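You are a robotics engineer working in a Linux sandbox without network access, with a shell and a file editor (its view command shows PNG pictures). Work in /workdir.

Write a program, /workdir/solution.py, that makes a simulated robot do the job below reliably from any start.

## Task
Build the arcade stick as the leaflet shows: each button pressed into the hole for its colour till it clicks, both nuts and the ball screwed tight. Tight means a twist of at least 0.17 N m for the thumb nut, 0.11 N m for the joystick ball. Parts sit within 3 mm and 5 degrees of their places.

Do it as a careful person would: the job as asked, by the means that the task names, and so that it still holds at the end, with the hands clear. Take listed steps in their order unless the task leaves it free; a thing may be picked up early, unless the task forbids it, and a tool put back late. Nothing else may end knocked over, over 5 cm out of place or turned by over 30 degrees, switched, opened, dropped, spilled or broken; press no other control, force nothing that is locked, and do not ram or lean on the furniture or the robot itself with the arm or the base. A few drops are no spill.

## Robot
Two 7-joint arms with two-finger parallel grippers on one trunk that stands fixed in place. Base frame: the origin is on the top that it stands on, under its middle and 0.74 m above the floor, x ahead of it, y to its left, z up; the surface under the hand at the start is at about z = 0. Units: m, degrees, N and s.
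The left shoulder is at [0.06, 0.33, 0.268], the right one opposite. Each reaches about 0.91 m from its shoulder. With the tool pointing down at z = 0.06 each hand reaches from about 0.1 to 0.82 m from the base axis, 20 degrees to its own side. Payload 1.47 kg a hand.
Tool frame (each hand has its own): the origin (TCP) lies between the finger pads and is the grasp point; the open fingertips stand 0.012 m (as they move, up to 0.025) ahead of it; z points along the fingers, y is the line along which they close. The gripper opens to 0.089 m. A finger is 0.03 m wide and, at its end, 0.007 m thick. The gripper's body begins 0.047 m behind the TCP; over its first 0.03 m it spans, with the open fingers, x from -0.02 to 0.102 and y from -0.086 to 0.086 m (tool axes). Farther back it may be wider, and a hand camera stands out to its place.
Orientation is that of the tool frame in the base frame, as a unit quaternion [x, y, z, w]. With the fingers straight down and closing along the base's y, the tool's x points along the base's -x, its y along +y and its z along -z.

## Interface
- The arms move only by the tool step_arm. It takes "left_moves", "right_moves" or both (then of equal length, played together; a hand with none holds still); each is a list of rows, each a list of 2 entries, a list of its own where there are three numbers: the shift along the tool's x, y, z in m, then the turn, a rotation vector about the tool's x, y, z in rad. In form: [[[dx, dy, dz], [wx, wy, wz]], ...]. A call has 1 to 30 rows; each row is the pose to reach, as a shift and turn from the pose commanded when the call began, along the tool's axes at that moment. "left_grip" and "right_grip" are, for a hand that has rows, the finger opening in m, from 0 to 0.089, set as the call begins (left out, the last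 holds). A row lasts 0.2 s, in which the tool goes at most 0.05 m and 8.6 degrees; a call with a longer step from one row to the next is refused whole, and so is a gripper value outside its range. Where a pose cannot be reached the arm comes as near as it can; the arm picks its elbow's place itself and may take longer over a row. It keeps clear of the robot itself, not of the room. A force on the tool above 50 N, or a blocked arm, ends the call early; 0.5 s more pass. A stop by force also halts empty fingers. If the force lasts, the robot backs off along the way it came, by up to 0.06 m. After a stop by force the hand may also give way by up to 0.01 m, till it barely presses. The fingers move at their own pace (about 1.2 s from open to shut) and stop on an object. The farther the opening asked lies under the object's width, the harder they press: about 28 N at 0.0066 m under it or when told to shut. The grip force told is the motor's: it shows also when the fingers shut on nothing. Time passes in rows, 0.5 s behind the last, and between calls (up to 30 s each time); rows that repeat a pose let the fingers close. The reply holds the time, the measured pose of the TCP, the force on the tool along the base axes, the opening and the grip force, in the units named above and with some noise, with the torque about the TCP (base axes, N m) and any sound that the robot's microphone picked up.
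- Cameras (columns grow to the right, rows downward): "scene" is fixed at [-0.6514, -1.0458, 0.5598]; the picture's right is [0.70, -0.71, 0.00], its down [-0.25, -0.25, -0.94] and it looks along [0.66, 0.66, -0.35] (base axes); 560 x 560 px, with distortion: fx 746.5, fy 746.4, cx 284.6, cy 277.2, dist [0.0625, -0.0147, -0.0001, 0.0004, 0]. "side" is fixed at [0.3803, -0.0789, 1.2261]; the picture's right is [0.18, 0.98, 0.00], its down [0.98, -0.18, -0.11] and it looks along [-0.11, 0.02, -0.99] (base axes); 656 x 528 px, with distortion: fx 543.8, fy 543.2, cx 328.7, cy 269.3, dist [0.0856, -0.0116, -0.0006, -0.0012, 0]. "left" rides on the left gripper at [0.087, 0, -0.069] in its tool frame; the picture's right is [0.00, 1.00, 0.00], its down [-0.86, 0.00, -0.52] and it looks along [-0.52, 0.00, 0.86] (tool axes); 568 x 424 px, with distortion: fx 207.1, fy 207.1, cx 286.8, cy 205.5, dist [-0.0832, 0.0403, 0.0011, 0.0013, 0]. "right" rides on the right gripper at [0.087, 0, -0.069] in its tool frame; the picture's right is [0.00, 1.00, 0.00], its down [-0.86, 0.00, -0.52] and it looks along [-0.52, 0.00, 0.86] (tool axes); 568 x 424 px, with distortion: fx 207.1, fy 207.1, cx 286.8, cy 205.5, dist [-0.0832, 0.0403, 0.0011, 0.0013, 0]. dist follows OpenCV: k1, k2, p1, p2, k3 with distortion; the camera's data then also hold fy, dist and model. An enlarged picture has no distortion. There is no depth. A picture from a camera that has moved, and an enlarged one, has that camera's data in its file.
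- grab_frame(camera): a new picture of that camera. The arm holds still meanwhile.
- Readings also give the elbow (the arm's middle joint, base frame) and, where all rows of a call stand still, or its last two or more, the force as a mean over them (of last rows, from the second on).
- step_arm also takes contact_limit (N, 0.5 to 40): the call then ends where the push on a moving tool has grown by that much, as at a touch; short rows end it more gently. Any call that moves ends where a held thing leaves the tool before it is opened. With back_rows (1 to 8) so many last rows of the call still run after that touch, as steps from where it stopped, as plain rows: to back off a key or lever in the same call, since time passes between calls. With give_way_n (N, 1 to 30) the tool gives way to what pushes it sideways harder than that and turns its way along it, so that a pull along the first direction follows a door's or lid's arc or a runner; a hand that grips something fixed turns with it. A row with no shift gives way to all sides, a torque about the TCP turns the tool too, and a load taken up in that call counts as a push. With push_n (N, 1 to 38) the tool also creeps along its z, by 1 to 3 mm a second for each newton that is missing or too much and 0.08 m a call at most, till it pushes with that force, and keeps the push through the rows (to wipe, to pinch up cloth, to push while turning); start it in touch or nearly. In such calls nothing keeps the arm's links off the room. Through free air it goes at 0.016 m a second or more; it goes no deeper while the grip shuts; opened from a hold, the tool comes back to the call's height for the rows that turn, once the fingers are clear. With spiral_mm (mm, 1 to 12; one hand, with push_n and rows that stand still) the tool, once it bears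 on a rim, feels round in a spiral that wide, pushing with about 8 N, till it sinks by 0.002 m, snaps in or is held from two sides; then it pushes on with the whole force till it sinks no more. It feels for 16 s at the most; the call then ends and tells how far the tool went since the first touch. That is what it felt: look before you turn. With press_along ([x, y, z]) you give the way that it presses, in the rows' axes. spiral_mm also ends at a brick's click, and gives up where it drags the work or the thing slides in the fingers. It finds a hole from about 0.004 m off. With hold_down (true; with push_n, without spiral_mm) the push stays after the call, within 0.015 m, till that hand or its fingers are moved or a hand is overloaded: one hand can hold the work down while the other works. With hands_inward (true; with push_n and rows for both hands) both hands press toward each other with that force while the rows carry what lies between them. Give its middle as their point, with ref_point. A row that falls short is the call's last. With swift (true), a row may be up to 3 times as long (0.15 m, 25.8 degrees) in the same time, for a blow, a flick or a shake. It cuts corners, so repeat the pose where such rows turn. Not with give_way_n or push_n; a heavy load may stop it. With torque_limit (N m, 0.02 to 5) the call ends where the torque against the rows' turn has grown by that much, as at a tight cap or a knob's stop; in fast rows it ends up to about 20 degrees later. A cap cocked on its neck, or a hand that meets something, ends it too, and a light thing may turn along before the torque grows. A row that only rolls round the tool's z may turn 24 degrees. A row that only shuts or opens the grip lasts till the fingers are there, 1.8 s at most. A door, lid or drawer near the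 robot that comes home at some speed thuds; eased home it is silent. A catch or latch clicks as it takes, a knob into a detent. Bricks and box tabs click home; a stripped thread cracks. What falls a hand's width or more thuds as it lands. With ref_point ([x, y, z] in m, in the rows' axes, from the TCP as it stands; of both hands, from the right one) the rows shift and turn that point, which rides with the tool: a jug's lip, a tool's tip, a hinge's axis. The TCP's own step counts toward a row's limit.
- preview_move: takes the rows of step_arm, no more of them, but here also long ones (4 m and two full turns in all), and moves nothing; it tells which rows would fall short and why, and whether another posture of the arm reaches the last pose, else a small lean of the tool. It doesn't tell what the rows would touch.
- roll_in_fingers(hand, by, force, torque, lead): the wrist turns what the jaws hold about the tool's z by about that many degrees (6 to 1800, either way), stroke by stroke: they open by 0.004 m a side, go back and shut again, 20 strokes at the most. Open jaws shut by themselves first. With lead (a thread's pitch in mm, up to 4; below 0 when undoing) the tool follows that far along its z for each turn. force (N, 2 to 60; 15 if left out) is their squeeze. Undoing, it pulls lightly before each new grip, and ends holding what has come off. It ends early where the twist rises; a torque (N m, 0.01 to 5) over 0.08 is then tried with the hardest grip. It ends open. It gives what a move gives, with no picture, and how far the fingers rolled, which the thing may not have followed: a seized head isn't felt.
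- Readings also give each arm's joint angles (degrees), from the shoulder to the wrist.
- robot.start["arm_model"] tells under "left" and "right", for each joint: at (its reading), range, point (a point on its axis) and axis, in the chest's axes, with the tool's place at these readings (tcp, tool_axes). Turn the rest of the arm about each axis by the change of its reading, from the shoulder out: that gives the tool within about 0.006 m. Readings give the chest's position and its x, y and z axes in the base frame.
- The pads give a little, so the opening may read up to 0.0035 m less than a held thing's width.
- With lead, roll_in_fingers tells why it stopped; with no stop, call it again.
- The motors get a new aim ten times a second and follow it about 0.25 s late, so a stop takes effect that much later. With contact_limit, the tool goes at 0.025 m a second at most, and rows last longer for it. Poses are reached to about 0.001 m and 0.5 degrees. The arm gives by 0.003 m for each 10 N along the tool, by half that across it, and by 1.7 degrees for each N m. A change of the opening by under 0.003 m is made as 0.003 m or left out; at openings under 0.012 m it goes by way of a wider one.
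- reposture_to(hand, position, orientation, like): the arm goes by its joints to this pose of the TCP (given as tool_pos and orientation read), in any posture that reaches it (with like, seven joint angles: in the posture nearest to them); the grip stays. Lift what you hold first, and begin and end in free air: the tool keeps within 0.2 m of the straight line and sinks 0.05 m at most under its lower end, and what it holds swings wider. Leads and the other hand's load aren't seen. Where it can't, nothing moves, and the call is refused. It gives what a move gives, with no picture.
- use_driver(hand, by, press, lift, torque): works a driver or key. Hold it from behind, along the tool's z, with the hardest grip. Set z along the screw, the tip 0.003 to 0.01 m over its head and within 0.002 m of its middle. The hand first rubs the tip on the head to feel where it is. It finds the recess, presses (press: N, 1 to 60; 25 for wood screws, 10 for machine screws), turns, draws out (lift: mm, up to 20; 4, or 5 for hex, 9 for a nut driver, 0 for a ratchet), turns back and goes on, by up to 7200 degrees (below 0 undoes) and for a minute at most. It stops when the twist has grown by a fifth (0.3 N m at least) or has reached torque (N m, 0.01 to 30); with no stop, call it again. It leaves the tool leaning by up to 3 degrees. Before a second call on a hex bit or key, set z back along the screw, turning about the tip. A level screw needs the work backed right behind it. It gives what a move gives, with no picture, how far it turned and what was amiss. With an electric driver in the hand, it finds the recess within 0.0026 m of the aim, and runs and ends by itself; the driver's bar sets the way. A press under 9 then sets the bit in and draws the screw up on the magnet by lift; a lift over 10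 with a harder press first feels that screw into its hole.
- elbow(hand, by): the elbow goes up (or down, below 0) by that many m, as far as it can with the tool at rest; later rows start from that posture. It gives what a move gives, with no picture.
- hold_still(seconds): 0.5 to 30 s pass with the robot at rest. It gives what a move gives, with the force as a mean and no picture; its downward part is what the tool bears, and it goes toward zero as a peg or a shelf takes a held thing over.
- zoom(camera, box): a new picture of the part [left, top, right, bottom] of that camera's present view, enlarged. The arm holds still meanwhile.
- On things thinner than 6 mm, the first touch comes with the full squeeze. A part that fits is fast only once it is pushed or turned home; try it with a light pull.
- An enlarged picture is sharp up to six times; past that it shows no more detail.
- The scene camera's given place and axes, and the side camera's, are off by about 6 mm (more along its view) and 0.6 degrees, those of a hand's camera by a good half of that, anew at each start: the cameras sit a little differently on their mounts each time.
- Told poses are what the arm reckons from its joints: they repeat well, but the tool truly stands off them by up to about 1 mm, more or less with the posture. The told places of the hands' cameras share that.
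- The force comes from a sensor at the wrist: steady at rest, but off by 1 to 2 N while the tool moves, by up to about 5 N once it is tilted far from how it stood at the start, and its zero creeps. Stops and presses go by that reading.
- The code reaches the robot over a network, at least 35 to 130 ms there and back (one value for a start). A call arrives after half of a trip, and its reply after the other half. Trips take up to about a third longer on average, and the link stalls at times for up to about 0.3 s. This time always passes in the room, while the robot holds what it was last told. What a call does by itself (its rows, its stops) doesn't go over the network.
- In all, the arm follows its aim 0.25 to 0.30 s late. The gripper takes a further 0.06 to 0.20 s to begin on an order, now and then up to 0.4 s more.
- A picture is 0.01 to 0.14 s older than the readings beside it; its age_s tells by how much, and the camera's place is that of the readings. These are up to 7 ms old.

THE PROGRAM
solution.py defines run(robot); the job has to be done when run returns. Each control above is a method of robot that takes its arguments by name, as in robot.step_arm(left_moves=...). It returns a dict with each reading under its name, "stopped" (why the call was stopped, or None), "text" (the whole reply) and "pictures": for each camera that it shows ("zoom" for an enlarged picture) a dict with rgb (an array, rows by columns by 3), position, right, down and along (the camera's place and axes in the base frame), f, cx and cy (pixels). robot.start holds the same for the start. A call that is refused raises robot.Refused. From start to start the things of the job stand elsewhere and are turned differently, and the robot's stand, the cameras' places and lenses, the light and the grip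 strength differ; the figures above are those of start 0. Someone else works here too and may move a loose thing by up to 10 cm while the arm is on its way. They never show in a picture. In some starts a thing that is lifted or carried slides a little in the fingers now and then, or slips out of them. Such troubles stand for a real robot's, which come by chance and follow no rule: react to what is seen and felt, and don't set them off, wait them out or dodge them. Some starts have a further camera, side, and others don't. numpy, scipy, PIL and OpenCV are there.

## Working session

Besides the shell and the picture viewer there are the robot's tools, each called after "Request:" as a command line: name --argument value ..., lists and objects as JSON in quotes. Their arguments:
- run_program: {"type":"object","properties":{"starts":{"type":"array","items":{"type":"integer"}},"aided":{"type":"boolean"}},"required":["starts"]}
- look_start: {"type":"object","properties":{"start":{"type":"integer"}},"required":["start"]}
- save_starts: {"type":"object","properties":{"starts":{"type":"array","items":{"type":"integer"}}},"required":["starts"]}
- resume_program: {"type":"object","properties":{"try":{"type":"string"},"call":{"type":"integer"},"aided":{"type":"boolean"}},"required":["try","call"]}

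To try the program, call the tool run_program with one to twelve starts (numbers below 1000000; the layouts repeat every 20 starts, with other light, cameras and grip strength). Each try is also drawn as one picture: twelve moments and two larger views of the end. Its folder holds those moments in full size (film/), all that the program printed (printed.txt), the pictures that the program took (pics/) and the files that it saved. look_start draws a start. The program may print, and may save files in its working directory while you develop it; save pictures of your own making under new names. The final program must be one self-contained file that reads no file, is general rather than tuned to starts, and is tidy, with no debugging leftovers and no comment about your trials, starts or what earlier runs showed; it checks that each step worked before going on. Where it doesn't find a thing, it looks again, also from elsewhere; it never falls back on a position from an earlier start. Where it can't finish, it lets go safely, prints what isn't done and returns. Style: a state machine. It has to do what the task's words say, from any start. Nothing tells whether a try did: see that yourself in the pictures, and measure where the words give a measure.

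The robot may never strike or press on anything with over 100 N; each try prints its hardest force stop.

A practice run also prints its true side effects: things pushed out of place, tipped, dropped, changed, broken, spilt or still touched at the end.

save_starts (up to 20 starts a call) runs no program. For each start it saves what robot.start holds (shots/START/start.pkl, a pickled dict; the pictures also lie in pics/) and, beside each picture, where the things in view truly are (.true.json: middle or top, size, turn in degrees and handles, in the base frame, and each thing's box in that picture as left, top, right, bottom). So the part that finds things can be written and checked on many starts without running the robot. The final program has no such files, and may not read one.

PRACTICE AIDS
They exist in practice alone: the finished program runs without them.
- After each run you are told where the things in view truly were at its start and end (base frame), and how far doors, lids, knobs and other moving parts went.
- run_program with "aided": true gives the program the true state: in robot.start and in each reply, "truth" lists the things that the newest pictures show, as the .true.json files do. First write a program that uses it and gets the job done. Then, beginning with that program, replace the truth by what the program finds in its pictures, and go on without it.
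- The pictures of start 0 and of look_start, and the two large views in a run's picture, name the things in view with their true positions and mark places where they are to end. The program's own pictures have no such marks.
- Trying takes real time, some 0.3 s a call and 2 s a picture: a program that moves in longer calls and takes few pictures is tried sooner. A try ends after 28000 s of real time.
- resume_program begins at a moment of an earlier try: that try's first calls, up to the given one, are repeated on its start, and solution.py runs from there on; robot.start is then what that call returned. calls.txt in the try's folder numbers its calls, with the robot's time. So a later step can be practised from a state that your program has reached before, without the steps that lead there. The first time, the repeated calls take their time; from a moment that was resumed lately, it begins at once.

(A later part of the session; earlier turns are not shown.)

```bash
cd /workdir && cat src/s8_job.py
```

```text
# ---------------------------------------------------------------- the job

class State(Enum):
    PREPARE = auto()
    CALIBRATE = auto()
    SURVEY = auto()
    MAKE_ROOM = auto()
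    CHOOSE = auto()
    SEARCH = auto()
    FIND_BORE = auto()
    APPROACH = auto()
    LOCATE = auto()
    PICK = auto()
    CARRY = auto()
    SET_DOWN = auto()
    ALIGN = auto()
    INSERT = auto()
    LOWER = auto()
    PRESS = auto()
    THREAD = auto()
    TIGHTEN = auto()
    COME_BACK = auto()
    CHECK = auto()
    RECOVER = auto()
    STOP = auto()
    DONE = auto()


# Heights of a part's foot over its seat in mm: for each look on its way in, and once it has entered.
WAY_IN = {BOARD: ([16], 1.8), JOYSTICK: ([14], 2.5), PANEL: ([48, 19], 2.5), THUMB_NUT: ([15], 6.5),
          SHAFT_SLEEVE: ([47], 2.5), DUST_WASHER: ([42, 28], 6.5), BALL: ([13], 4.8),
          **{kind: ([26], 16) for kind in (START, *BUTTONS.values())}}
# Parts with little play: how high over the seat they meet an edge, and the shifts that are tried there (mm, degrees).
RINGS = [(*radius * about_z(angle)[:2, 0], 0) for radius, step in ((0, 360), (0.8, 60), (1.5, 30), (2.2, 20))
         for angle in range(0, 360, step)]
CLOSE_FITS = {PANEL: (14, [(0, 0, 0), (0, 0.8, 0), (0, -0.8, 0), (0.8, 0, 0), (-0.8, 0, 0), (0, 0, 0.3), (0, 0, -0.3)]),
              JOYSTICK: (9, RINGS), DUST_WASHER: (24, RINGS)}
STUD_BERTH = 0.152  # from an arm's base; nearer to it the hand has little room to turn
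PATIENCE = 20


class Job:
    """The state machine. Each state is a method that returns the next state; any Trouble leads to RECOVER."""

    def __init__(self, robot):
        self.arms = [Arm(robot, name) for name in ("left", "right")]
        self.scene = Scene([arm.base for arm in self.arms])
        self.planner = Planner(self.arms, self.scene)
        self.pilot = Pilot(self.planner)
        self.scout = Scout(self.pilot)
        self.state, self.interrupted = State.PREPARE, None
        self.troubles = 0
        self.steps = []
        self.part = self.move = None
        self.grip = None  # the tool's pose in the frame of the held part
        self.goal = None  # where that part is to go; in the case's frame if it is a seat
        self.tries = self.detours = 0  # in this grip: at the seat, and to another place
        self.last_seen = None  # where the part of this step was last
        self.panel_rest = None  # where the panel lay
        self.has_fallen = False  # the part of this step
        self.ball_turn = np.eye(3)  # how the ball is taken to lie when its bore doesn't show

    def run(self):
        while self.state is not State.DONE:
            try:
                self.state = getattr(self, self.state.name.lower())()
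            except (Trouble, ValueError, cv2.error) as trouble:
                print(f"{self.state.name}: {trouble}")
                if self.state not in (State.RECOVER, State.COME_BACK):
                    self.interrupted = self.state
                self.state = State.RECOVER

    @property
    def arm(self):
        return self.move.arm

    @property
    def kind(self):
        return self.part.kind

    @property
    def step(self):
        return self.steps[len(self.scene.seated)]

    @property
    def held(self):
        """The pose of the part in the hand."""
        return self.arm.tool @ self.grip.inverse()

    @property
    def holds(self):
        """Whether the fingers are shut on the part, and not on something else."""
        return self.arm.holds and abs(self.arm.width - self.move.grasp.width) < 4 * MM

    @property
    def target(self):
        return self.scene.case @ self.goal if self.move.seats else self.goal

    @property
    def height(self):
        """Of the held part over its target."""
        return self.held.p[2] - self.target.p[2]

    # ------------------------------------------------------------ getting to know the table

    def prepare(self):
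        for arm in self.arms:
            azimuth, radius, _ = arm.bearing(arm.aim)
            arm.move(Pose(arm.polar(azimuth, min(radius, 0.38), LOOKOUT_Z).p, arm.aim.R))
        for arm, side in zip(self.arms, (1, -1)):
            for azimuth in (-65, -35, -80, -10):
                if self.pilot.visit(arm, arm.polar(side * azimuth, 0.36, LOOKOUT_Z, 0, 22)):
                    self.scene.case = find_case(arm.look())
                    if self.scene.case is not None:
                        return State.CALIBRATE
        raise Trouble("the case is not in sight")

    def calibrate(self):
        """Each camera's offset and colour cast, from views all round the case."""
        for arm in self.arms:
            azimuth, radius, _ = arm.bearing(self.scene.case)
            radius = np.clip(radius, 0.27, 0.56)
            while gap(arm.polar(azimuth, radius, 0).p, self.planner.other(arm).base) < 0.28:
                radius -= 0.02
            views = []
            for turn, z in ((0, 0.24), (120, 0.24), (60, 0.15), (-60, 0.15), (-120, 0.24), (90, 0.2), (-90, 0.2)):
                lookout = arm.polar(azimuth, radius, z, turn)
                if len(views) < 5 + self.troubles and self.pilot.visit(arm, lookout, at_once=bool(views)):
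                    views.append(arm.look())
            arm.mount, self.scene.case = measure_mount(views, self.scene.case)
            arm.gains = table_gains(views, self.scene.case)
        self.scene.erase(self.scene.case, [CASE])
        return State.SURVEY

    def survey(self):
        for arm in self.arms[::-1]:
            for lookout in self.scout.lookouts(arm):
                if self.pilot.visit(arm, lookout):
                    self.scout.look(arm)
        if self.scout.hues is None and not self.scout.search(lambda: self.scout.hues, self.scene.case.p):
            print("The leaflet's colour plan can't be read.")
            return State.STOP
        self.steps = leaflet_steps(self.scout.hues)
        return State.MAKE_ROOM

    def make_room(self):
        """Slides the case out by its far wall if a stud stands too near an arm's base for the hand to turn there."""
        scene = self.scene
        studs = [scene.case @ step.pose for step in self.steps if step.kind is THUMB_NUT]
        radius, arm = min(((gap(stud.p, arm.base), arm) for stud in studs for arm in self.arms), key=lambda entry: entry[0])
        if radius > STUD_BERTH - 8 * MM:
            return State.CHOOSE
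        wall = min((pinch(tool_at([0, 77 * MM, 32 * MM], yaw), 6 * MM) for yaw in (0, 180)),
                   key=lambda grasp: abs(arm.bearing(scene.case @ grasp.tool)[2]))
        self.pilot.travel(arm, scene.case @ wall.tool, 90 * MM, opening=wall.opening)
        self.measure_case([arm.look()])
        arm.move((scene.case @ wall.tool).raised(30 * MM))
        if arm.feel(scene.case @ wall.tool, 6):
            arm.grip(0)
            moved = scene.case @ flat(0, min(STUD_BERTH - radius, 30 * MM), 0) @ wall.tool
            arm.glide([arm.aim.raised(5 * MM), moved.raised(5 * MM), moved], contact_limit=35)
            scene.case = flat(*(arm.tool @ wall.tool.inverse()).p[:2], scene.case.p[2], scene.case.yaw)
            arm.grip(wall.opening)
        arm.move(arm.aim.raised(90 * MM), speed=0.1)
        self.measure_case([arm.look()])
        return State.CHOOSE

    def search(self):
        """Looks for the part of this step: round where it was last, and then everywhere."""
        kind, scene, scout = self.step.kind, self.scene, self.scout
        scout.lost, scout.dismissed = kind, []
        if self.last_seen is not None:
            scout.search_round(Part(kind, scene.case @ self.step.pose), self.last_seen)
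        if scene.lacks(kind):
            scout.search(lambda: not scene.lacks(kind), scene.case.p if self.last_seen is None else self.last_seen)
        if not self.candidates():
            print(f"No {kind.name} is to be found.")
            return State.STOP
        return State.FIND_BORE if kind is BALL else State.CHOOSE

    def find_bore(self):
        ball = self.candidates()[0]
        if not self.scout.find_bore(ball):
            ball.pose = Pose(ball.pose(BALL_CENTRE) - self.ball_turn @ BALL_CENTRE, self.ball_turn)
        return State.CHOOSE

    # ------------------------------------------------------------ fetching a part

    def choose(self):
        if len(self.scene.seated) == len(self.steps):
            return State.STOP
        parts, seat = self.candidates(), self.scene.case @ self.step.pose
        if not parts:
            return State.SEARCH
        if self.step.kind in LAID_IN and self.sits(parts[0].pose, self.step.kind, seat):
            self.scene.loose.remove(parts[0])
            return self.next_step()
        parts = [part for part in parts if self.scene.over_case(part.pose.p)] or parts
        hides_its_seat = self.step.kind is PANEL and self.scene.over_case(parts[0].pose.p)
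        plans = [(self.planner.plan(part, self.panel_rest if hides_its_seat else seat, not hides_its_seat), part) for part in parts]
        plans = [(move, part) for move, part in plans if move is not None]
        if not plans:
            self.scene.loose = [part for part in self.scene.loose if part not in parts]
            self.last_seen, self.planner.failed = parts[0].pose.p, []
            raise Trouble(f"no grip brings the {self.step.kind.name} to its seat")
        self.move, self.part = min(plans, key=lambda plan: plan[0].cost)
        self.part.pose, self.last_seen = self.move.start, self.move.start.p
        self.goal = self.scene.case.inverse() @ self.move.goal if self.move.seats else self.move.goal
        return State.APPROACH

    def approach(self):
        arm, grasp = self.arm, self.move.grasp
        if self.kind is PANEL and self.move.seats:
            self.panel_rest = self.part.pose
            self.sight_studs()
        height = (60 if self.kind is PANEL else 90) * MM
        self.pilot.travel(arm, self.part.pose @ grasp.tool, height, grasp.stance, opening=grasp.opening)
        return State.LOCATE

    def locate(self):
        """Looks round, and measures the part from two heights."""
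        kind, part = self.kind, self.part
        enough = FALLEN_SUPPORT if kind is JOYSTICK and part.pose.tilt > 20 else 0.5
        if self.scene.covered and self.scene.over_case(part.pose.p):
            self.measure_case([self.arm.look()])
        self.scout.look(self.arm)
        blockers = self.scene.assembly()
        views = [self.close_up(part.pose, 20 * MM)]
        guesses = either_way(part.pose) if kind in (BOARD, PANEL) else round_about(part.pose)
        fit = best_fit(kind.model, guesses, views, lying_freedom(kind, part.pose), 6 * MM, blockers)
        if fit.support > enough and difference(fit.pose, part.pose)[1] > 90:
            part.pose = fit.pose
            return State.CHOOSE
        if fit.support > enough:
            self.arm.move((fit.pose @ self.move.grasp.tool).raised((25 if kind is PANEL else 35) * MM), contact_limit=8)
            views.append(self.close_up(fit.pose, 12 * MM))
            fit = fit_model(kind.model, fit.pose, views, lying_freedom(kind, part.pose), 2.5 * MM, blockers)
        self.scene.loose = [other for other in self.scene.loose if other is not part]
        if fit.support <= enough:
            raise Trouble(f"the {kind.name} is not where it was")
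        part.pose = fit.pose
        return State.PICK

    def pick(self):
        arm, grasp = self.arm, self.move.grasp
        tool, load = self.part.pose @ grasp.tool, arm.reading("ft_force")[2]
        if not arm.feel(tool, 6) and difference(arm.tool, tool)[0] > 2 * MM:
            raise Trouble(f"the fingers met something on their way to the {self.kind.name}")
        grip = self.reach_past_washer() if self.kind is DUST_WASHER and grasp.can_seat else grasp.tool
        arm.grip(grasp.shut)
        if not arm.holds or abs(arm.width - grasp.width) > 6 * MM:
            raise Trouble(f"the fingers did not close on the {self.kind.name} as meant")
        self.tries, self.detours, grasp.width = 0, 0, arm.width
        if self.kind is BALL:
            self.ball_turn = self.target.R
        if on_thread(self.part, self.target) and self.is_fast():
            self.grip = grip
            return State.TIGHTEN
        if not arm.feel(arm.aim.raised((7 if self.kind in SMALL_KINDS else 12) * MM), 12) or arm.reading("ft_force")[2] < load - 7:
            raise Trouble(f"the {self.kind.name} does not come up freely")
        self.grip = grip
        self.measure_grip([self.close_up(self.held, 12 * MM)])
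        return State.CARRY

    def carry(self):
        height = WAY_IN[self.kind][0][0] if self.move.seats else 14
        self.pilot.travel(self.arm, self.target @ self.grip, height * MM, self.move.grasp.stance, (self.part, self.grip))
        return State.ALIGN if self.move.seats else State.SET_DOWN

    def set_down(self):
        self.arm.feel((self.target @ self.grip).raised(-8 * MM), 4)
        self.expect_hold()
        self.last_seen = self.held(self.kind.middle)
        self.let_go()
        return State.SEARCH

    # ------------------------------------------------------------ putting it in

    def align(self):
        """Measures the seat and the part in the hand, and centres the one over the other."""
        for height in WAY_IN[self.kind][0]:
            self.arm.move((self.target @ self.grip).raised(height * MM), contact_limit=10)
            self.expect_hold()
            if self.kind is PANEL:
                self.measure_grip(self.stud_views(self.held))
            else:
                views = [self.arm.look(), self.arm.zoom(np.vstack([self.held(self.kind.skin), self.target.p]), 20 * MM)]
                self.measure_grip(views[1:])
                self.measure_case(views)
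            if gap(self.held.p, self.target.p) > 6 * MM:
                return State.CARRY
            self.arm.move((self.target @ self.grip).raised((height - 2) * MM), speed=0.03)
        return State.LOWER if self.kind in CLOSE_FITS else State.INSERT

    def lower(self):
        """A push on an edge would tip the part in the fingers or drag the case, so the way in is sought by light touches."""
        arm, firm = self.arm, self.arm.width
        edge, shifts = CLOSE_FITS[self.kind]
        for x, y, yaw in shifts:
            if self.sinks(self.target @ flat(x * MM, y * MM, 0, yaw) @ self.grip, edge):
                arm.feel(arm.aim.raised(-edge * MM), 4)
                return State.CHECK
            if not self.holds or arm.width < firm - 2 * MM:
                break
        return State.CHECK if self.kind is PANEL else State.INSERT

    def insert(self):
        arm, entered = self.arm, WAY_IN[self.kind][1] * MM
        self.tries += 1
        arm.clicks = 0
        arm.feel((self.target @ self.grip).raised(-4 * MM), 5)
        self.expect_hold()
        may_slide_off = self.kind is BALL and self.has_fallen
        if self.height > entered and not may_slide_off:
            arm.push([arm.aim] * 3, 8, spiral_mm=2.5)
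            self.expect_hold()
        if self.height > entered or gap(self.held.p, self.target.p) > 8 * MM:
            raise Trouble(f"the {self.kind.name} does not go into its seat")
        return State.CHECK if self.kind in LAID_IN else State.THREAD if self.kind in TIGHT else State.PRESS

    def press(self):
        for force in (14, 22, 30, 38, 38):
            if not self.arm.clicks:
                self.arm.push([self.arm.aim] * 8, force, give_way_n=3)
        if not self.arm.clicks and not self.is_fast():
            raise Trouble(f"the {self.kind.name} does not click")
        return State.CHECK

    def thread(self):
        """Turns the part under a light push, stroke by stroke, till its thread has caught."""
        arm, turned = self.arm, 0
        while turned < 640:
            if not arm.holds:
                self.turn_back(look=True)
                arm.grip(0)
                self.expect_hold()
            axis, stroke = Pose([self.grip.inverse().p[0], 0, 0]), self.stroke()
            arm.push([arm.aim @ axis @ flat(0, 0, 0, turn) @ axis.inverse() for turn in range(8, stroke + 1, 8)], 4)
            turned += stroke
            if self.is_fast():
                return State.TIGHTEN
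            arm.feel(arm.aim.raised(-12 * MM), 3)
            arm.grip(self.move.grasp.width + 10 * MM)
        arm.grip(0)
        raise Trouble(f"the thread of the {self.kind.name} does not catch")

    def tighten(self):
        strokes = []
        while sum(strokes) < 4000:
            self.turn_back(look=len(strokes) % 3 == 0)
            strokes.append(self.stroke())
            if self.arm.roll(strokes[-1], TIGHT[self.kind]):
                return State.CHECK
        raise Trouble(f"the {self.kind.name} does not get tight")

    def come_back(self):
        """Leaves a part on its thread and returns to it in a fresh posture."""
        arm, grasp = self.arm, self.move.grasp
        part = flat(*self.target.p[:2], np.clip(self.held.p[2] - self.target.p[2], 0, 5 * MM) + self.target.p[2], self.target.yaw)
        arm.grip(grasp.width + 10 * MM)
        self.pilot.travel(arm, part @ grasp.tool, 35 * MM, grasp.stance, opening=grasp.opening)
        self.centre_on(part)
        return self.interrupted

    def check(self):
        """Lets go and sees whether the part sits in its seat; where it doesn't show well, from other sides too."""
        arm, kind = self.arm, self.kind
        self.let_go()
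        self.last_seen = self.target.p
        for lookout in [None] + self.scout.lookouts_over(self.target.p, arm):
            if lookout is None or self.pilot.visit(arm, lookout):
                if kind in (BOARD, JOYSTICK) or lookout is not None and kind is not PANEL:
                    self.measure_case([arm.look()])
                view = self.close_up(self.target, 20 * MM)
                fit = fit_model(kind.model, self.target, [view], lying_freedom(kind, self.target), 4 * MM, self.scene.assembly())
                if fit.support > 0.3 and self.sits(fit.pose, kind, self.target):
                    return self.next_step()
        raise Trouble(f"the {kind.name} does not sit in its seat")

    # ------------------------------------------------------------ when something goes wrong, and the end

    def recover(self):
        self.troubles += 1
        if self.troubles > PATIENCE:
            return State.STOP
        if self.interrupted in (State.PREPARE, State.CALIBRATE):
            return State.PREPARE
        if not self.steps:
            return State.SURVEY
        if self.interrupted in (State.MAKE_ROOM, State.CHOOSE, State.SEARCH, State.FIND_BORE):
            return State.CHOOSE
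        arm = self.arm
        if self.grip is None:
            if self.interrupted in (State.APPROACH, State.LOCATE, State.PICK):
                self.planner.failed.append((arm, self.part.pose @ self.move.grasp.tool))
        elif self.interrupted is State.TIGHTEN or self.interrupted is State.THREAD and not arm.holds:
            return State.COME_BACK
        elif self.holds and self.back_off():
            return self.retreat()
        else:
            self.last_seen, self.grip, self.has_fallen = self.held(self.kind.middle), None, True
        if arm.width < self.move.grasp.opening - 5 * MM:
            arm.grip(max(arm.width + 4 * MM, release_opening(self.kind, self.move.grasp)))
        arm.glide([arm.aim.raised(np.clip(0.14 - arm.aim.p[2], 0.005, 0.06))], speed=0.1)
        return State.SEARCH if self.scene.lacks(self.kind) else State.CHOOSE

    def back_off(self):
        """Lifts the held part clear of its seat; tells whether it came up freely."""
        over_seat = self.move.seats and gap(self.held.p, self.target.p) < 20 * MM
        rise = WAY_IN[self.kind][0][0] * MM - self.height if over_seat else 0.0
        self.arm.feel(self.arm.aim.raised(max(rise, 6 * MM)), 8)
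        return self.holds and not self.arm.reply["stopped"]

    def retreat(self):
        """With the part still in the hand: tries its seat again, or puts it down for a new grip."""
        arm = self.arm
        at_seat = self.interrupted in (State.INSERT, State.PRESS, State.THREAD)
        if at_seat and self.tries < 3:
            return State.ALIGN
        self.detours += 1
        if self.detours > 2:
            self.goal = self.held.raised(-self.held.p[2])
            return State.SET_DOWN
        if at_seat and self.kind is BALL:
            self.ball_turn = tipped(0, 180)  # so it gets turned over, and its bore comes into sight
        self.planner.failed.append((arm, self.target @ self.grip))
        rest = self.panel_rest if self.kind is PANEL else self.planner.rest_near(self.part, arm, self.move.grasp)
        self.move, self.goal = replace(self.move, seats=False), rest
        return State.CARRY

    def stop(self):
        for arm in self.arms:
            try:
                if arm.holds:
                    arm.feel(arm.aim.raised(-arm.aim.p[2]), 4)
                    arm.grip(arm.width + 10 * MM)
                self.pilot.park(arm)
            except Trouble as trouble:
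                print(f"STOP: {trouble}")
        missing = [step.kind.name for step in self.steps[len(self.scene.seated):]] if self.steps else ["every part"]
        print("Not done: " + ", ".join(missing) if missing else "The arcade stick is built.")
        return State.DONE

    # ------------------------------------------------------------ what several states do

    def candidates(self):
        return [part for part in self.scene.loose if part.kind is self.step.kind]

    @staticmethod
    def sits(pose, kind, seat):
        """Whether a part at that pose is in its seat."""
        distance, angle = min((difference(pose, same) for same in kind.same_poses(seat)), key=lambda apart: apart[1])
        return distance < 3.5 * MM and (pose.tilt if kind in SMALL_KINDS else angle) < 4

    def next_step(self):
        self.scene.seated.append(self.step)
        self.troubles, self.has_fallen, self.last_seen = 0, False, None
        self.planner.failed, self.scout.lost = [], None
        return State.CHOOSE

    def close_up(self, pose, margin):
        return self.arm.look() if self.kind is PANEL else self.arm.zoom(pose(self.kind.skin), margin)

    def expect_hold(self):
        if not self.holds:
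            raise Trouble(f"the {self.kind.name} has left the fingers")

    def reach_past_washer(self):
        """The fingertips reach past the thin washer on its peg, or else bear on what it lies on. Gives the grip."""
        arm, pose = self.arm, self.part.pose
        on_peg = abs(pose.p[2] - PEG_Z * MM) < 5 * MM
        has_room = arm.feel(arm.aim.raised(-(3 if on_peg else 7) * MM), 5)
        grip = self.move.grasp.tool
        return grip.raised(arm.aim.p[2] - pose(grip.p)[2]) if has_room else grip.raised(1 * MM)

    def measure_grip(self, views):
        """Where the part sits in the fingers; but for the plates it counts as tilted only if that fits clearly better."""
        self.expect_hold()
        kind, tool, blockers = self.kind, self.arm.tool, self.scene.assembly()
        if kind in (BOARD, PANEL):
            fit = fit_model(kind.model, self.held, views, freedom((4, 4, 4), (3, 3, 3)), 5 * MM, blockers)
        else:
            straight = tool @ Pose(self.grip.p, self.move.grasp.tool.R).inverse()
            slides = np.outer((0, 6, 12) if kind is JOYSTICK else 0, tool.R[:, 2]) * MM
            fit, tilted = (best_fit(kind.model, map(guess.shifted, slides), views, freedom((4, 0.7, 3), (0, tilt, 0)), 5 * MM, blockers)
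                           for guess, tilt in ((straight, 0), (self.held, 8)))
            if kind is not BALL and difference(tilted.pose, straight)[1] > 3 and tilted.count > 1.15 * fit.count:
                fit = tilted
        if fit.support >= 0.4:
            self.grip = fit.pose.inverse() @ tool
        elif self.move.seats:
            raise Trouble(f"the {kind.name} doesn't sit in the fingers as it should")

    def measure_case(self, views):
        """By its rim and floor while it is open, later by the panel; if that fits badly, farther and farther round its place."""
        scene = self.scene
        model, level = (panel_model, PANEL_Z * MM) if scene.covered else (case_model, 0.0)
        blockers = [body for body in scene.assembly()[1:] if body[1] is not PANEL.hull]
        blockers += [(self.held, self.kind.hull)] if self.grip is not None else []
        guess, sigma = flat(*scene.case.p[:2], level, scene.case.yaw), freedom((3, 3, 2), (0, 0, 1))
        fit = fit_model(model, guess, views, sigma, 4 * MM, blockers)
        for enough, step, count in ((0.68, 6 * MM, 2), (0.52, 20 * MM, 5)):
            if fit.support < enough:
                guesses = [guess @ flat(*shift) for shift in itertools.product(np.arange(-count, count + 1) * step, repeat=2)]
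                rough = best_fit(model, guesses, views[:1], freedom((10, 10, 1), (0, 0, 5)), 0.6 * step, blockers)
                fit = max(fit, fit_model(model, rough.pose, views, sigma, 2.5 * MM, blockers), key=lambda fit: fit.count)
        if fit.support < 0.35:
            raise Trouble("the case is not where it was")
        scene.case = fit.pose.raised(-level)

    def sight_studs(self):
        """The panel will hide its seat: so that is measured first, from where the hand will hold the panel over it."""
        arm, grasp, scene = self.arm, self.move.grasp, self.scene
        self.pilot.travel(arm, self.target @ grasp.tool, 60 * MM, grasp.stance, opening=grasp.opening)
        self.measure_case([arm.look()])
        arm.move((self.target @ grasp.tool).raised(WAY_IN[PANEL][0][-1] * MM), contact_limit=8)
        fit = fit_model(case_model, scene.case, self.stud_views(self.target), freedom((3, 3, 3), (1, 1, 1)), 2.5 * MM, scene.assembly()[1:])
        if fit.support > 0.5:
            self.goal = scene.case.inverse() @ fit.pose @ self.step.pose

    def sinks(self, seated, edge):
        """Lowers the tool toward seated a millimetre at a time; tells whether it passes that height without a touch."""
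        arm, start = self.arm, seated.raised((edge + 3) * MM)
        arm.move(arm.aim.raised(start.p[2] - arm.aim.p[2]), start, speed=0.02)
        width, load = arm.width, arm.reading("ft_force")[2]
        return all(arm.play([seated.raised(height * MM)] * 3) and abs(arm.width - width) < 0.4 * MM
                   and arm.reading("ft_force")[2] < load + 1.5 for height in range(edge + 1, edge - 5, -1))

    def stud_views(self, panel):
        return [self.arm.look()] + [self.arm.zoom(panel(HOLES[at].skin()), 35 * MM) for at in STUDS_AT]

    def is_fast(self):
        """Whether the held part stays in its seat under a light pull."""
        came_off = any(self.arm.feel(self.arm.aim.raised(5 * MM), 4) for _ in range(2))
        self.expect_hold()
        return not came_off

    def turn_back(self, look):
        """Opens the fingers and takes them back for a new stroke."""
        arm = self.arm
        if arm.holds:
            arm.grip(self.move.grasp.width + 10 * MM)
        arm.spin(arm.room_to_spin(wrap(self.target.yaw - tool_yaw(arm.aim) - 135) + 135))
        if abs(arm.reading("joint angles")[2]) > 35 and self.move.grasp.stance == USUAL:
            arm.raise_elbow()
        if look:
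            self.centre_on(flat(*self.held.p, tool_yaw(arm.aim)))

    def stroke(self):
        """How far the hand can screw on from where it stands."""
        degrees = round(-self.arm.room_to_spin(-THREAD_STROKE))
        if degrees < 24:
            raise Trouble(f"the hand has no room to turn the {self.kind.name}")
        return degrees

    def centre_on(self, guess):
        """Sets the open fingers round the part that stands on its thread."""
        fit = best_fit(self.kind.model, round_about(guess), [self.close_up(guess, 12 * MM)], freedom((2, 2, 2), (0, 0, 0)), 4 * MM)
        if fit.support < 0.5:
            self.grip, self.last_seen = None, self.target.p
            raise Trouble(f"the {self.kind.name} is not on its thread")
        self.grip = self.move.grasp.tool
        self.arm.feel(fit.pose @ self.grip, 6)

    def let_go(self):
        self.arm.grip(max(self.arm.width, release_opening(self.kind, self.move.grasp)))
        self.grip = None
        self.arm.glide([self.arm.aim.raised((45 if self.kind in SMALL_KINDS else 80) * MM)], speed=0.1)


def run(robot):
    Job(robot).run()
```

```bash
cd /workdir && sed -n 1,110p runs/067_start190/log.txt | cut -c1-200
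```

```text
== PREPARE after #0 
#1 1s step l  p 385.7,255.6,330.3 q 69,-40,-39,125,-24,88,-142 F -0,-0,0 w 88.9/0 
#2 4s step r  p 439.7,-330.3,330.2 q -117,33,132,118,-24,85,-157 F 0,0,-0 w 88.9/0 
#3 8s repo r  p 220.3,-674.8,330.5 q -68,-19,2,119,1,80,-1 F 0,-0,0 w 88.9/0 
#4 12s repo l  p 211.7,3.3,330.1 q 63,-41,2,143,2,56,-1 F -0,-0,-0 w 88.9/0 
#5 grab l
== CALIBRATE after #5 
#6 14s repo l  p 282.8,178.1,240.0 q 34,-42,1,150,0,71,-0 F -0,-0,-0 w 88.9/0 
#7 grab l
#8 18s repo l  p 282.8,177.9,239.5 q 32,-42,2,150,1,72,118 F -0,-0,-0 w 88.9/0 
#9 grab l
#10 20s repo l  p 283.1,178.2,149.9 q 33,-36,1,162,1,54,59 F 0,-0,0 w 88.9/0 
#11 grab l
#12 23s repo l  p 282.9,177.7,150.1 q 35,-36,-0,162,-0,54,-60 F -0,0,-0 w 88.9/0 
#13 grab l
#14 25s repo l  p 282.9,177.5,240.2 q 34,-42,0,150,-0,72,-120 F -0,-0,-0 w 88.9/0 
#15 grab l
>>  fit measure_mount case [248.9 199.    0. ] yaw -90.1 tilt 0.0 moved [0.  0.1 0. ] sup 0.95 n 1546
#16 29s repo l  p 266.3,649.6,329.8 q -57,-19,-0,120,-0,80,0 F -0,-1,0 w 88.9/0 
#17 32s repo r  p 207.4,85.0,240.3 q 65,-6,5,122,0,64,-0 F -0,-0,-0 w 88.9/0 
#18 grab r
#19 36s repo r  p 208.2,84.3,239.9 q 68,-6,2,122,0,64,-120 F 0,-0,-0 w 88.9/0 
#20 grab r
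#21 38s repo r  p 208.1,84.0,150.3 q 65,0,6,130,0,49,-60 F 0,-0,-0 w 88.9/0 
#22 grab r
#23 41s repo r  p 208.0,84.3,150.4 q 62,0,8,130,0,50,60 F -0,-0,-0 w 88.9/0 
#24 grab r
#25 43s repo r  p 207.8,84.3,240.0 q 68,-6,2,122,0,64,120 F -0,0,-1 w 88.9/0 
#26 grab r
>>  fit measure_mount case [249.  199.8   0. ] yaw -90.0 tilt 0.0 moved [ 0. -0.  0.] sup 0.95 n 1244
== SURVEY after #26 
#27 prev r
#28 45s step r  p 201.2,66.0,239.6 q 68,-10,2,126,0,64,120 F -0,0,-0 w 88.9/0 
#29 48s repo r  p 153.6,17.9,329.9 q 74,-41,1,143,1,57,-1 F 1,-1,-0 w 88.9/0 
#30 grab r
#31 zoom r
#32 zoom r
>>  add orange button [ 237.4 -244.4   -1.8] yaw 0.0 tilt 0.0
#33 zoom r
>>  add orange button [ 68.9 102.    0.4] yaw 0.0 tilt 0.0
#34 zoom r
>>  add teal button [154.6 -27.4  -0.1] yaw 0.0 tilt 0.0
#35 zoom r
>>  add teal button [220.5  -9.9  -0.2] yaw 0.0 tilt 0.0
#36 zoom r
>>  add purple button [ 514.7 -249.1   -3.1] yaw 0.0 tilt 0.0
#37 zoom r
>>  add sleeve [ 469.1 -101.6   -1.4] yaw 0.0 tilt 0.0
#38 zoom r
>>  add start button [411.2 111.4  -1.8] yaw 0.0 tilt 0.0
#39 zoom r
>>  add white button [ 106.2 -157.1   -0.1] yaw 0.0 tilt 0.0
#40 zoom r
>>  add thumb nut [314.6   3.2  -1.4] yaw 0.0 tilt 0.0
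#41 zoom r
>>  add thumb nut [465.3 100.2  -1.7] yaw 0.0 tilt 0.0
#42 zoom r
>>  add joystick [411.3 209.   -2.9] yaw 52.1 tilt 0.0
#43 zoom r
>>  add white button [ 89.2 215.8  -1.1] yaw 0.0 tilt 0.0
#44 54s repo r  p 291.8,-54.5,329.8 q 49,-41,1,143,1,56,-1 F 0,-0,-0 w 88.9/0 
#45 grab r
#46 zoom r
>>  add washer [ 382.1 -170.4   17.2] yaw 0.0 tilt 0.0
#47 zoom r
#48 zoom r
#49 58s repo r  p 386.6,-178.5,329.9 q 24,-41,0,143,0,57,-0 F -0,-0,-1 w 88.9/0 
#50 grab r
#51 zoom r
#52 zoom r
>>  add ball [ 377.4 -289.4   -2.7] yaw 0.0 tilt 0.0
#53 zoom r
#54 zoom r
#55 62s repo r  p 419.8,-330.8,329.3 q 0,-41,-0,143,0,56,-0 F -0,0,-0 w 88.9/0 
#56 grab r
#57 zoom r
#58 67s repo r  p 221.2,-674.1,329.6 q -66,-19,1,120,0,80,-0 F 0,0,-0 w 88.9/0 
#59 70s repo l  p 152.7,-17.5,329.8 q 73,-41,2,143,1,57,-1 F 0,-0,-0 w 88.9/0 
#60 grab l
#61 zoom l
>>  add purple button [  25.5 -229.5   -1.8] yaw 0.0 tilt 0.0
#62 73s repo l  p 291.8,54.1,330.2 q 49,-41,1,143,1,57,-1 F 0,-0,-0 w 88.9/0 
#63 grab l
#64 zoom l
#65 77s repo l  p 386.0,177.8,329.7 q 25,-41,0,143,0,56,-0 F -0,-0,0 w 88.9/0 
#66 grab l
#67 zoom l
#68 81s repo l  p 419.8,330.6,330.3 q 0,-41,-0,143,0,57,-0 F -0,-0,0 w 88.9/0 
#69 grab l
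#70 zoom l
>>  fit notice_plates board [397.7 413.8   8.6] yaw 0.1 tilt 8.4 moved [-1.9 -0.4 -3.1] sup 0.98 n 130
>>  fit notice_plates board [397.7 413.8   8.5] yaw -179.9 tilt 8.3 moved [ 1.9  0.4 -3.2] sup 0.74 n 98
>>  add board [397.7 413.8   8.6] yaw 0.1 tilt 8.4
#71 84s repo l  p 386.0,482.3,329.8 q -24,-41,-1,143,-0,57,0 F -0,-0,0 w 88.9/0 
#72 grab l
#73 zoom l
>>  fit notice_plates panel [192.5 523.4  28.5] yaw -91.9 tilt 0.0 moved [ 1.2  0.3 -0.1] sup 0.82 n 274
>>  fit notice_plates panel [192.5 523.3  28.4] yaw 88.1 tilt 0.0 moved [-1.3 -0.2 -0.1] sup 0.32 n 86
>>  add panel [192.5 523.4  28.5] yaw -91.9 tilt 0.0
#74 88s repo l  p 292.2,605.6,329.5 q -50,-41,0,143,0,56,-0 F -0,-0,-1 w 88.9/0 
#75 grab l
#76 91s repo l  p 153.4,677.3,330.4 q -73,-41,-2,143,-1,57,1 F 0,-1,-0 w 88.9/0 
#77 grab l
#78 93s repo l  p -2.4,684.5,329.9 q -98,-41,-2,143,-2,56,2 F 0,-0,-0 w 88.9/0 
#79 grab l
== MAKE_ROOM after #79 
== CHOOSE after #79 
== APPROACH after #79 board left cost 1.2 seats True stance 0/0 from [397.7 413.8   8.6] yaw 0.1 tilt 8.4 to [249.  159.8  11. ] yaw -90.0 tilt 0.0
#80 98s step l grip=0.052 p -2.5,684.5,329.8 q -98,-41,-2,143,-2,56,2 F -0,-1,0 w 51.9/0 
#81 100s repo l  p 399.4,409.4,200.2 q -9,-20,1,142,-9,60,86 F -1,-0,-0 w 51.9/0 
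```

```bash
cd /workdir && sed -n 1049,1100p runs/067_start190/log.txt | cut -c1-220; echo ...; sed -n 1180,1300p runs/067_start190/log.txt | cut -c1-220
```

```text
== CHOOSE after #600 
== APPROACH after #600 thumb nut left cost 1.4 seats True stance 0/0 from [408.2 219.4  -3.7] yaw 60.0 tilt 0.0 to [186.3  77.6  50.8] yaw -165.2 tilt 0.0
#601 949s step l grip=0.0445 p 409.3,220.5,199.3 q 18,-18,-1,140,-0,58,0 F 0,-0,-0 w 44.1/0 
#602 951s repo l  p 408.4,219.5,200.1 q 18,-18,-0,140,-0,58,-102 F -0,-0,0 w 44.1/0 
#603 prev l
#604 953s step l  p 408.8,219.3,115.1 q 18,-10,-1,148,-0,42,-102 F -0,0,0 w 44.1/0 
== LOCATE after #604 
#605 grab l
#606 zoom l
>>  fit locate thumb nut [408.9 221.   -5. ] yaw 60.0 tilt 0.0 moved [ 1.7  0.2 -1.4] sup 0.85 n 56
>>  fit locate thumb nut [408.9 221.   -5.1] yaw 60.0 tilt 0.0 moved [ 0.2  2.8 -1.4] sup 0.85 n 56
>>  fit locate thumb nut [408.9 221.   -5. ] yaw 60.0 tilt 0.0 moved [ 3.2 -2.4 -1.4] sup 0.85 n 56
>>  fit locate thumb nut [408.9 221.   -5.1] yaw 60.0 tilt 0.0 moved [-0.8 -1.3 -1.4] sup 0.85 n 56
>>  fit locate thumb nut [408.9 221.   -5. ] yaw 60.0 tilt 0.0 moved [ 4.3  1.7 -1.3] sup 0.85 n 56
>>  fit locate thumb nut [408.9 220.9  -4.8] yaw 60.0 tilt 0.0 moved [ 1.6  0.2 -4.2] sup 0.85 n 56
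>>  fit locate thumb nut [409.  221.1  -5.2] yaw 60.0 tilt 0.0 moved [1.8 0.2 1.4] sup 0.83 n 55
#607 958s step l lim=8 p 408.9,220.8,59.5 q 18,-1,-1,150,-0,30,-103 F -0,0,0 w 44.1/0 
#608 zoom l
>>  fit locate thumb nut [408.9 220.8  -4.6] yaw 60.0 tilt 0.0 moved [-0.2 -0.1  0.4] sup 0.83 n 109
== PICK after #608 
#609 960s step l lim=6 p 409.1,220.8,25.0 q 18,6,-0,151,0,24,-103 F 0,0,-0 w 44.1/0 
#610 962s step l grip=0.0 p 409.0,220.9,25.3 q 18,6,-0,151,0,24,-103 F -0,1,2 w 25.0/28 
#611 963s step l lim=12 p 408.4,220.8,31.8 q 18,4,-0,151,0,25,-103 F -0,0,-0 w 25.0/28 
#612 zoom l
>>  fit measure_grip thumb nut [408.4 221.    2.3] yaw 59.9 tilt 0.1 moved [ 0.1  0.1 -0.1] sup 0.86 n 57
>>  fit measure_grip thumb nut [408.4 221.    2.3] yaw 59.9 tilt 0.1 moved [ 0.1  0.1 -0.1] sup 0.86 n 57
== CARRY after #612 
#613 prev l
#614 969s step l  p 374.2,79.1,64.5 q 28,4,10,143,-1,33,-25 F -0,-0,-1 w 25.0/28 
#615 973s step l  p 241.6,16.4,64.1 q 44,-2,16,151,1,31,46 F 0,-0,-1 w 25.0/29 
#616 976s step l  p 186.0,77.7,95.1 q 46,-25,20,164,13,40,69 F 0,0,-1 w 25.0/28 
== ALIGN after #616 
#617 977s step l lim=10 p 186.0,77.7,95.0 q 46,-25,20,164,13,40,69 F 0,-0,-1 w 25.0/28 
#618 grab l
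#619 zoom l
>>  fit measure_grip thumb nut [185.9  76.4  66. ] yaw -165.2 tilt 0.0 moved [0.3 1.1 0.5] sup 0.83 n 55
>>  fit measure_grip thumb nut [185.6  76.4  65.8] yaw -165.2 tilt 0.3 moved [0.6 1.1 0.3] sup 0.83 n 55
>>  fit measure_case panel [248.4 199.3  50. ] yaw -89.8 tilt 0.0 moved [ 0.  -0.3 -0. ] sup 0.86 n 221
#620 978s step l  p 187.3,78.2,92.2 q 46,-25,20,164,13,40,69 F -0,-0,-0 w 25.0/28 
== INSERT after #620 
#621 980s step l lim=5 p 186.8,78.0,81.1 q 45,-22,21,165,13,37,69 F -0,-1,-0 w 25.0/28 stopped in row 2 (left hand): TOUCH
== THREAD after #621 foot [0.3 0.3 2.2]
#622 prev l
#623 984s step l push_n=4 p 187.1,78.0,80.6 q 70,-21,-7,165,-5,36,-78 F 2,2,3 w 25.0/28 
#624 985s step l  p 187.1,78.0,80.6 q 70,-21,-7,165,-5,36,-78 F 3,1,0 w 25.0/28 
#625 986s step l lim=4 p 185.4,78.9,80.5 q 70,-21,-7,165,-5,36,-78 F -4,1,2 w 25.0/28 stopped in row 2 (left hand): TOUCH
#626 987s step l lim=4 p 186.2,78.2,80.5 q 70,-21,-7,165,-5,36,-78 F 1,-0,-2 w 25.0/28 stopped in row 2 (left hand): TOUCH
== TIGHTEN after #626 foot [ 0.3 -2.6  1.6]
#627 989s step l grip=0.035 p 185.1,78.9,80.3 q 70,-21,-7,166,-5,36,-78 F -0,-0,-0 w 34.7/0 
#628 prev l
#629 992s step l  p 185.6,78.4,80.7 q 42,-23,25,165,16,38,68 F 0,-0,-0 w 34.7/0 
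#630 zoom l
...
#682 prev l
#683 1123s step l  p 184.7,78.3,76.6 q 36,-24,32,165,21,36,64 F 0,0,-1 w 36.3/0 
#684 prev l
#685 1132s roll l by=160 torque=0.25 lead=1 p 186.6,79.4,76.9 q 62,-21,2,166,1,35,-82 F 0,0,-1 w 37.8/0 fingers rolled: 160.0 strokes: 2
#686 prev l
#687 1134s step l  p 187.1,79.2,76.3 q 34,-24,33,165,21,37,64 F 0,-0,-0 w 37.8/0 
#688 zoom l
>>  fit centre_on thumb nut [185.4  77.7  46.5] yaw -164.8 tilt 0.0 moved [ 2.1  1.  -0.4] sup 0.83 n 55
>>  fit centre_on thumb nut [185.6  77.7  46.6] yaw -164.8 tilt 0.0 moved [ 4.8  0.2 -0.3] sup 0.83 n 55
>>  fit centre_on thumb nut [185.3  77.7  46.3] yaw -164.8 tilt 0.0 moved [-0.7  1.8 -0.5] sup 0.83 n 55
>>  fit centre_on thumb nut [186.3  83.8  46.1] yaw -164.8 tilt 0.0 moved [ 0.4 -1.8 -0.8] sup 0.36 n 24
>>  fit centre_on thumb nut [185.4  77.7  46.4] yaw -164.8 tilt 0.0 moved [ 1.3 -1.9 -0.5] sup 0.82 n 54
>>  fit centre_on thumb nut [185.6  77.7  46.6] yaw -164.8 tilt 0.0 moved [ 1.9  1.  -3.3] sup 0.82 n 54
>>  fit centre_on thumb nut [185.3  77.7  46.4] yaw -164.8 tilt 0.0 moved [2.2 1.  2.5] sup 0.83 n 55
#689 1136s step l lim=6 p 185.6,77.6,75.0 q 34,-23,34,165,21,36,64 F 0,0,0 w 37.8/0 
#690 prev l
#691 1152s roll l by=160 torque=0.25 lead=1 p 186.1,78.1,75.3 q 47,-21,19,165,12,35,-6 F 0,-0,-0 w 36.3/0 fingers rolled: 123.0 strokes: 3 stopped: the twist at the wrist rose to the torque asked for
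== CHECK after #691 foot [ 0.6 -1.2 -4.1]
#692 1153s step l grip=0.0363 p 186.2,77.7,75.4 q 47,-21,19,165,12,35,-6 F 0,-0,-0 w 36.3/0 
#693 1155s step l  p 186.0,77.7,120.3 q 47,-30,18,162,12,47,-6 F -0,-0,-1 w 36.3/0 
#694 zoom l
>>  fit check thumb nut [185.1  78.2  45.7] yaw -164.8 tilt 0.0 moved [ 1.4 -1.6 -4.3] sup 0.86 n 51
#695 prev l
#696 1156s step l  p 185.9,78.2,200.2 q 47,-38,15,154,10,64,-6 F 0,-0,-1 w 36.3/0 
#697 1158s repo l  p 187.2,76.7,200.0 q 63,-37,0,154,0,63,-0 F 0,0,-0 w 36.3/0 
#698 grab l
>>  fit measure_case panel [247.8 200.1  49.9] yaw -90.0 tilt 0.0 moved [-0.8 -0.6 -0.1] sup 0.90 n 294
#699 zoom l
>>  fit check thumb nut [185.   78.   45.8] yaw -165.0 tilt 0.0 moved [ 0.8 -0.2 -4.1] sup 0.85 n 50
#700 1161s repo l  p 187.3,77.2,199.5 q 64,-37,-1,154,-1,63,121 F -0,0,0 w 36.3/0 
#701 grab l
>>  fit measure_case panel [247.7 199.8  50. ] yaw -90.0 tilt 0.0 moved [ 0.3 -0.1 -0. ] sup 0.96 n 260
#702 zoom l
>>  fit check thumb nut [185.7  77.2  46. ] yaw -165.0 tilt 0.0 moved [ 0.1  0.7 -3.9] sup 0.85 n 51
#703 1167s repo l  p 187.2,77.1,199.5 q 64,-37,-1,154,-0,63,-119 F 0,0,-0 w 36.3/0 
#704 grab l
>>  fit measure_case panel [247.9 199.9  50.3] yaw -90.0 tilt 0.0 moved [-0.1  0.3  0.3] sup 0.91 n 317
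#705 zoom l
>>  fit check thumb nut [186.4  78.3  45.9] yaw -165.0 tilt 0.0 moved [-0.5 -0.3 -4.3] sup 0.86 n 51
!! TROUBLE check the thumb nut does not sit in its seat
== RECOVER after #705 
#706 1168s step l grip=0.0403 p 187.2,77.0,199.7 q 64,-37,-1,154,-0,63,-119 F 0,-0,-1 w 40.6/0 
#707 1169s step l  p 186.8,77.2,205.4 q 64,-37,-1,153,-0,64,-119 F -0,-0,-0 w 40.6/0 
== SEARCH after #707 
#708 1172s repo l  p 187.3,77.0,200.1 q 62,-37,1,154,1,63,-1 F 0,-0,0 w 40.6/0 
#709 grab l
#710 zoom l
#711 zoom l
#712 zoom l
>>  add thumb nut [185.1  77.9  46.5] yaw 0.0 tilt 0.0
== CHOOSE after #712 
== APPROACH after #712 thumb nut left cost 2.8 seats True stance 0/0 from [185.1  77.9  46.5] yaw 120.0 tilt 0.0 to [186.   77.8  50.3] yaw -165.0 tilt 0.0
#713 1187s step l grip=0.0445 p 187.4,77.0,200.1 q 62,-37,1,154,1,63,-1 F -0,-0,-0 w 44.5/0 
#714 1187s repo l  p 185.5,78.0,199.7 q 61,-37,2,154,1,63,2 F 0,-0,-0 w 44.5/0 
#715 prev l
#716 1189s step l  p 185.0,78.6,165.8 q 61,-34,2,158,2,56,2 F -0,0,-0 w 44.5/0 
== LOCATE after #716 
#717 grab l
>>  fit measure_case panel [247.6 200.1  49.8] yaw -89.9 tilt 0.0 moved [-0.3 -0.3 -0.2] sup 0.88 n 275
#718 grab l
#719 zoom l
#720 zoom l
#721 zoom l
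#722 zoom l
>>  fit locate thumb nut [184.9  78.2  45.5] yaw 120.0 tilt 0.0 moved [ 0.4  0.1 -1.1] sup 0.86 n 51
>>  fit locate thumb nut [184.9  78.2  45.5] yaw 120.0 tilt 0.0 moved [ 1.8  2.7 -1. ] sup 0.86 n 51
>>  fit locate thumb nut [184.9  78.2  45.4] yaw 120.0 tilt 0.0 moved [-1.1 -2.5 -1.1] sup 0.86 n 51
>>  fit locate thumb nut [184.9  78.2  45.4] yaw 120.0 tilt 0.0 moved [-2.2  1.6 -1.1] sup 0.86 n 51
>>  fit locate thumb nut [184.9  78.2  45.5] yaw 120.0 tilt 0.0 moved [ 2.9 -1.4 -1. ] sup 0.86 n 51
>>  fit locate thumb nut [184.9  78.1  45.7] yaw 120.0 tilt 0.0 moved [ 0.3  0.1 -3.9] sup 0.86 n 51
>>  fit locate thumb nut [184.8  78.3  45.3] yaw 120.0 tilt 0.0 moved [0.4 0.1 1.8] sup 0.86 n 51
#723 1195s step l lim=8 p 184.5,78.2,110.0 q 61,-27,3,164,2,43,2 F 0,0,-0 w 44.5/0 
#724 zoom l
>>  fit locate thumb nut [185.2  78.   46.3] yaw 120.0 tilt 0.0 moved [-0.4 -0.2  0.8] sup 0.77 n 92
== PICK after #724 
#725 1197s step l lim=6 p 185.7,78.5,75.9 q 61,-20,3,166,2,35,2 F 0,0,-0 w 44.5/0 
#726 1199s step l grip=0.0 p 185.8,78.6,76.0 q 60,-20,4,166,2,35,2 F 1,0,-0 w 23.0/28 
#727 1200s step l lim=4 p 183.9,79.4,76.1 q 61,-21,4,166,2,35,2 F -4,2,2 w 23.0/28 stopped in row 2 (left hand): TOUCH
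#728 1201s step l lim=4 p 184.2,79.2,75.9 q 60,-21,4,166,2,35,2 F 0,0,-0 w 23.0/27 stopped in row 2 (left hand): TOUCH
== TIGHTEN after #728 foot [ 1.1 -1.5 -3.3]
#729 1202s step l grip=0.033 p 184.2,79.3,75.8 q 60,-21,4,166,2,35,2 F 0,-0,-0 w 33.1/0 
#730 prev l
#731 1204s step l  p 184.2,79.4,76.3 q 47,-22,19,166,12,36,70 F 0,0,-1 w 33.1/0 
#732 zoom l
>>  fit centre_on thumb nut [184.   78.2  46.3] yaw -164.9 tilt 0.0 moved [ 0.6  1.2 -0.6] sup 0.86 n 57
>>  fit centre_on thumb nut [184.1  78.2  46.4] yaw -164.9 tilt 0.0 moved [ 3.3  0.5 -0.5] sup 0.86 n 57
>>  fit centre_on thumb nut [183.8  78.1  46.2] yaw -164.9 tilt 0.0 moved [-2.2  2.  -0.7] sup 0.86 n 57
>>  fit centre_on thumb nut [184.2  82.2  46.8] yaw -164.9 tilt 0.0 moved [ 0.1  0.3 -0.1] sup 0.24 n 16
>>  fit centre_on thumb nut [183.9  78.2  46.3] yaw -164.9 tilt 0.0 moved [-0.2 -1.6 -0.6] sup 0.88 n 58
>>  fit centre_on thumb nut [184.1  78.2  46.4] yaw -164.9 tilt 0.0 moved [ 0.4  1.2 -3.5] sup 0.86 n 57
>>  fit centre_on thumb nut [183.8  78.1  46.2] yaw -164.9 tilt 0.0 moved [0.7 1.2 2.3] sup 0.88 n 58
#733 1206s step l lim=6 p 183.8,78.2,75.9 q 47,-21,19,166,12,36,70 F 0,0,-0 w 33.1/0 
#734 prev l
#735 1218s roll l by=160 torque=0.25 lead=1 p 183.2,79.0,75.6 q 47,-21,20,166,12,35,70 F 0,0,-1 w 37.4/0 fingers rolled: 1.0 strokes: 2 stopped: the twist at the wrist rose to the torque asked for
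== CHECK after #735 foot [ 2.2 -1.7 -3.6]
#736 1219s step l grip=0.0374 p 183.2,79.0,75.6 q 47,-21,20,166,12,35,70 F 0,0,-1 w 37.4/0 
#737 1220s step l  p 183.2,79.0,120.9 q 47,-30,18,163,12,47,69 F -0,0,-0 w 37.4/0 
#738 zoom l
>>  fit check thumb nut [184.1  78.3  46.4] yaw -164.9 tilt 0.0 moved [ 1.5 -0.7 -3.4] sup 0.83 n 50
#739 prev l
#740 1222s step l  p 184.0,79.3,200.0 q 46,-39,16,154,11,64,69 F 0,0,-0 w 37.4/0 
#741 1224s repo l  p 185.6,78.5,200.3 q 62,-37,1,154,0,63,-1 F 0,0,-0 w 37.4/0 
#742 grab l
>>  fit measure_case panel [246.9 200.5  49.8] yaw -90.3 tilt 0.0 moved [-0.4 -0.7 -0.2] sup 0.89 n 291
#743 zoom l
>>  fit check thumb nut [183.5  78.8  45.6] yaw -165.3 tilt 0.0 moved [ 0.7 -0.1 -4.2] sup 0.85 n 50
#744 1228s repo l  p 185.7,77.7,200.1 q 64,-37,-0,154,-0,63,120 F 0,0,-0 w 37.4/0 
#745 grab l
>>  fit measure_case panel [247.  200.   50.2] yaw -90.3 tilt 0.0 moved [0.5 0.1 0.2] sup 0.96 n 259
#746 zoom l
>>  fit check thumb nut [184.3  77.8  46.2] yaw -165.3 tilt 0.0 moved [ 0.1  0.6 -4. ] sup 0.84 n 51
#747 1233s repo l  p 185.8,77.8,200.1 q 64,-37,-0,154,-0,63,-120 F 0,0,-1 w 37.4/0 
#748 grab l
>>  fit measure_case panel [246.8 200.1  50.3] yaw -90.3 tilt 0.0 moved [-0.1 -0.2  0.3] sup 0.88 n 306
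#749 zoom l
>>  fit check thumb nut [184.7  78.9  45.8] yaw -165.3 tilt 0.0 moved [-0.6 -0.3 -4.5] sup 0.88 n 51
!! TROUBLE check the thumb nut does not sit in its seat
== RECOVER after #749 
#750 1235s step l grip=0.0414 p 185.7,77.9,199.8 q 64,-37,-0,154,-0,63,-120 F 0,0,-1 w 41.7/0 
#751 1236s step l  p 185.9,78.1,205.3 q 64,-38,-0,154,-0,64,-120 F -0,0,-0 w 41.7/0 
== SEARCH after #751 
```

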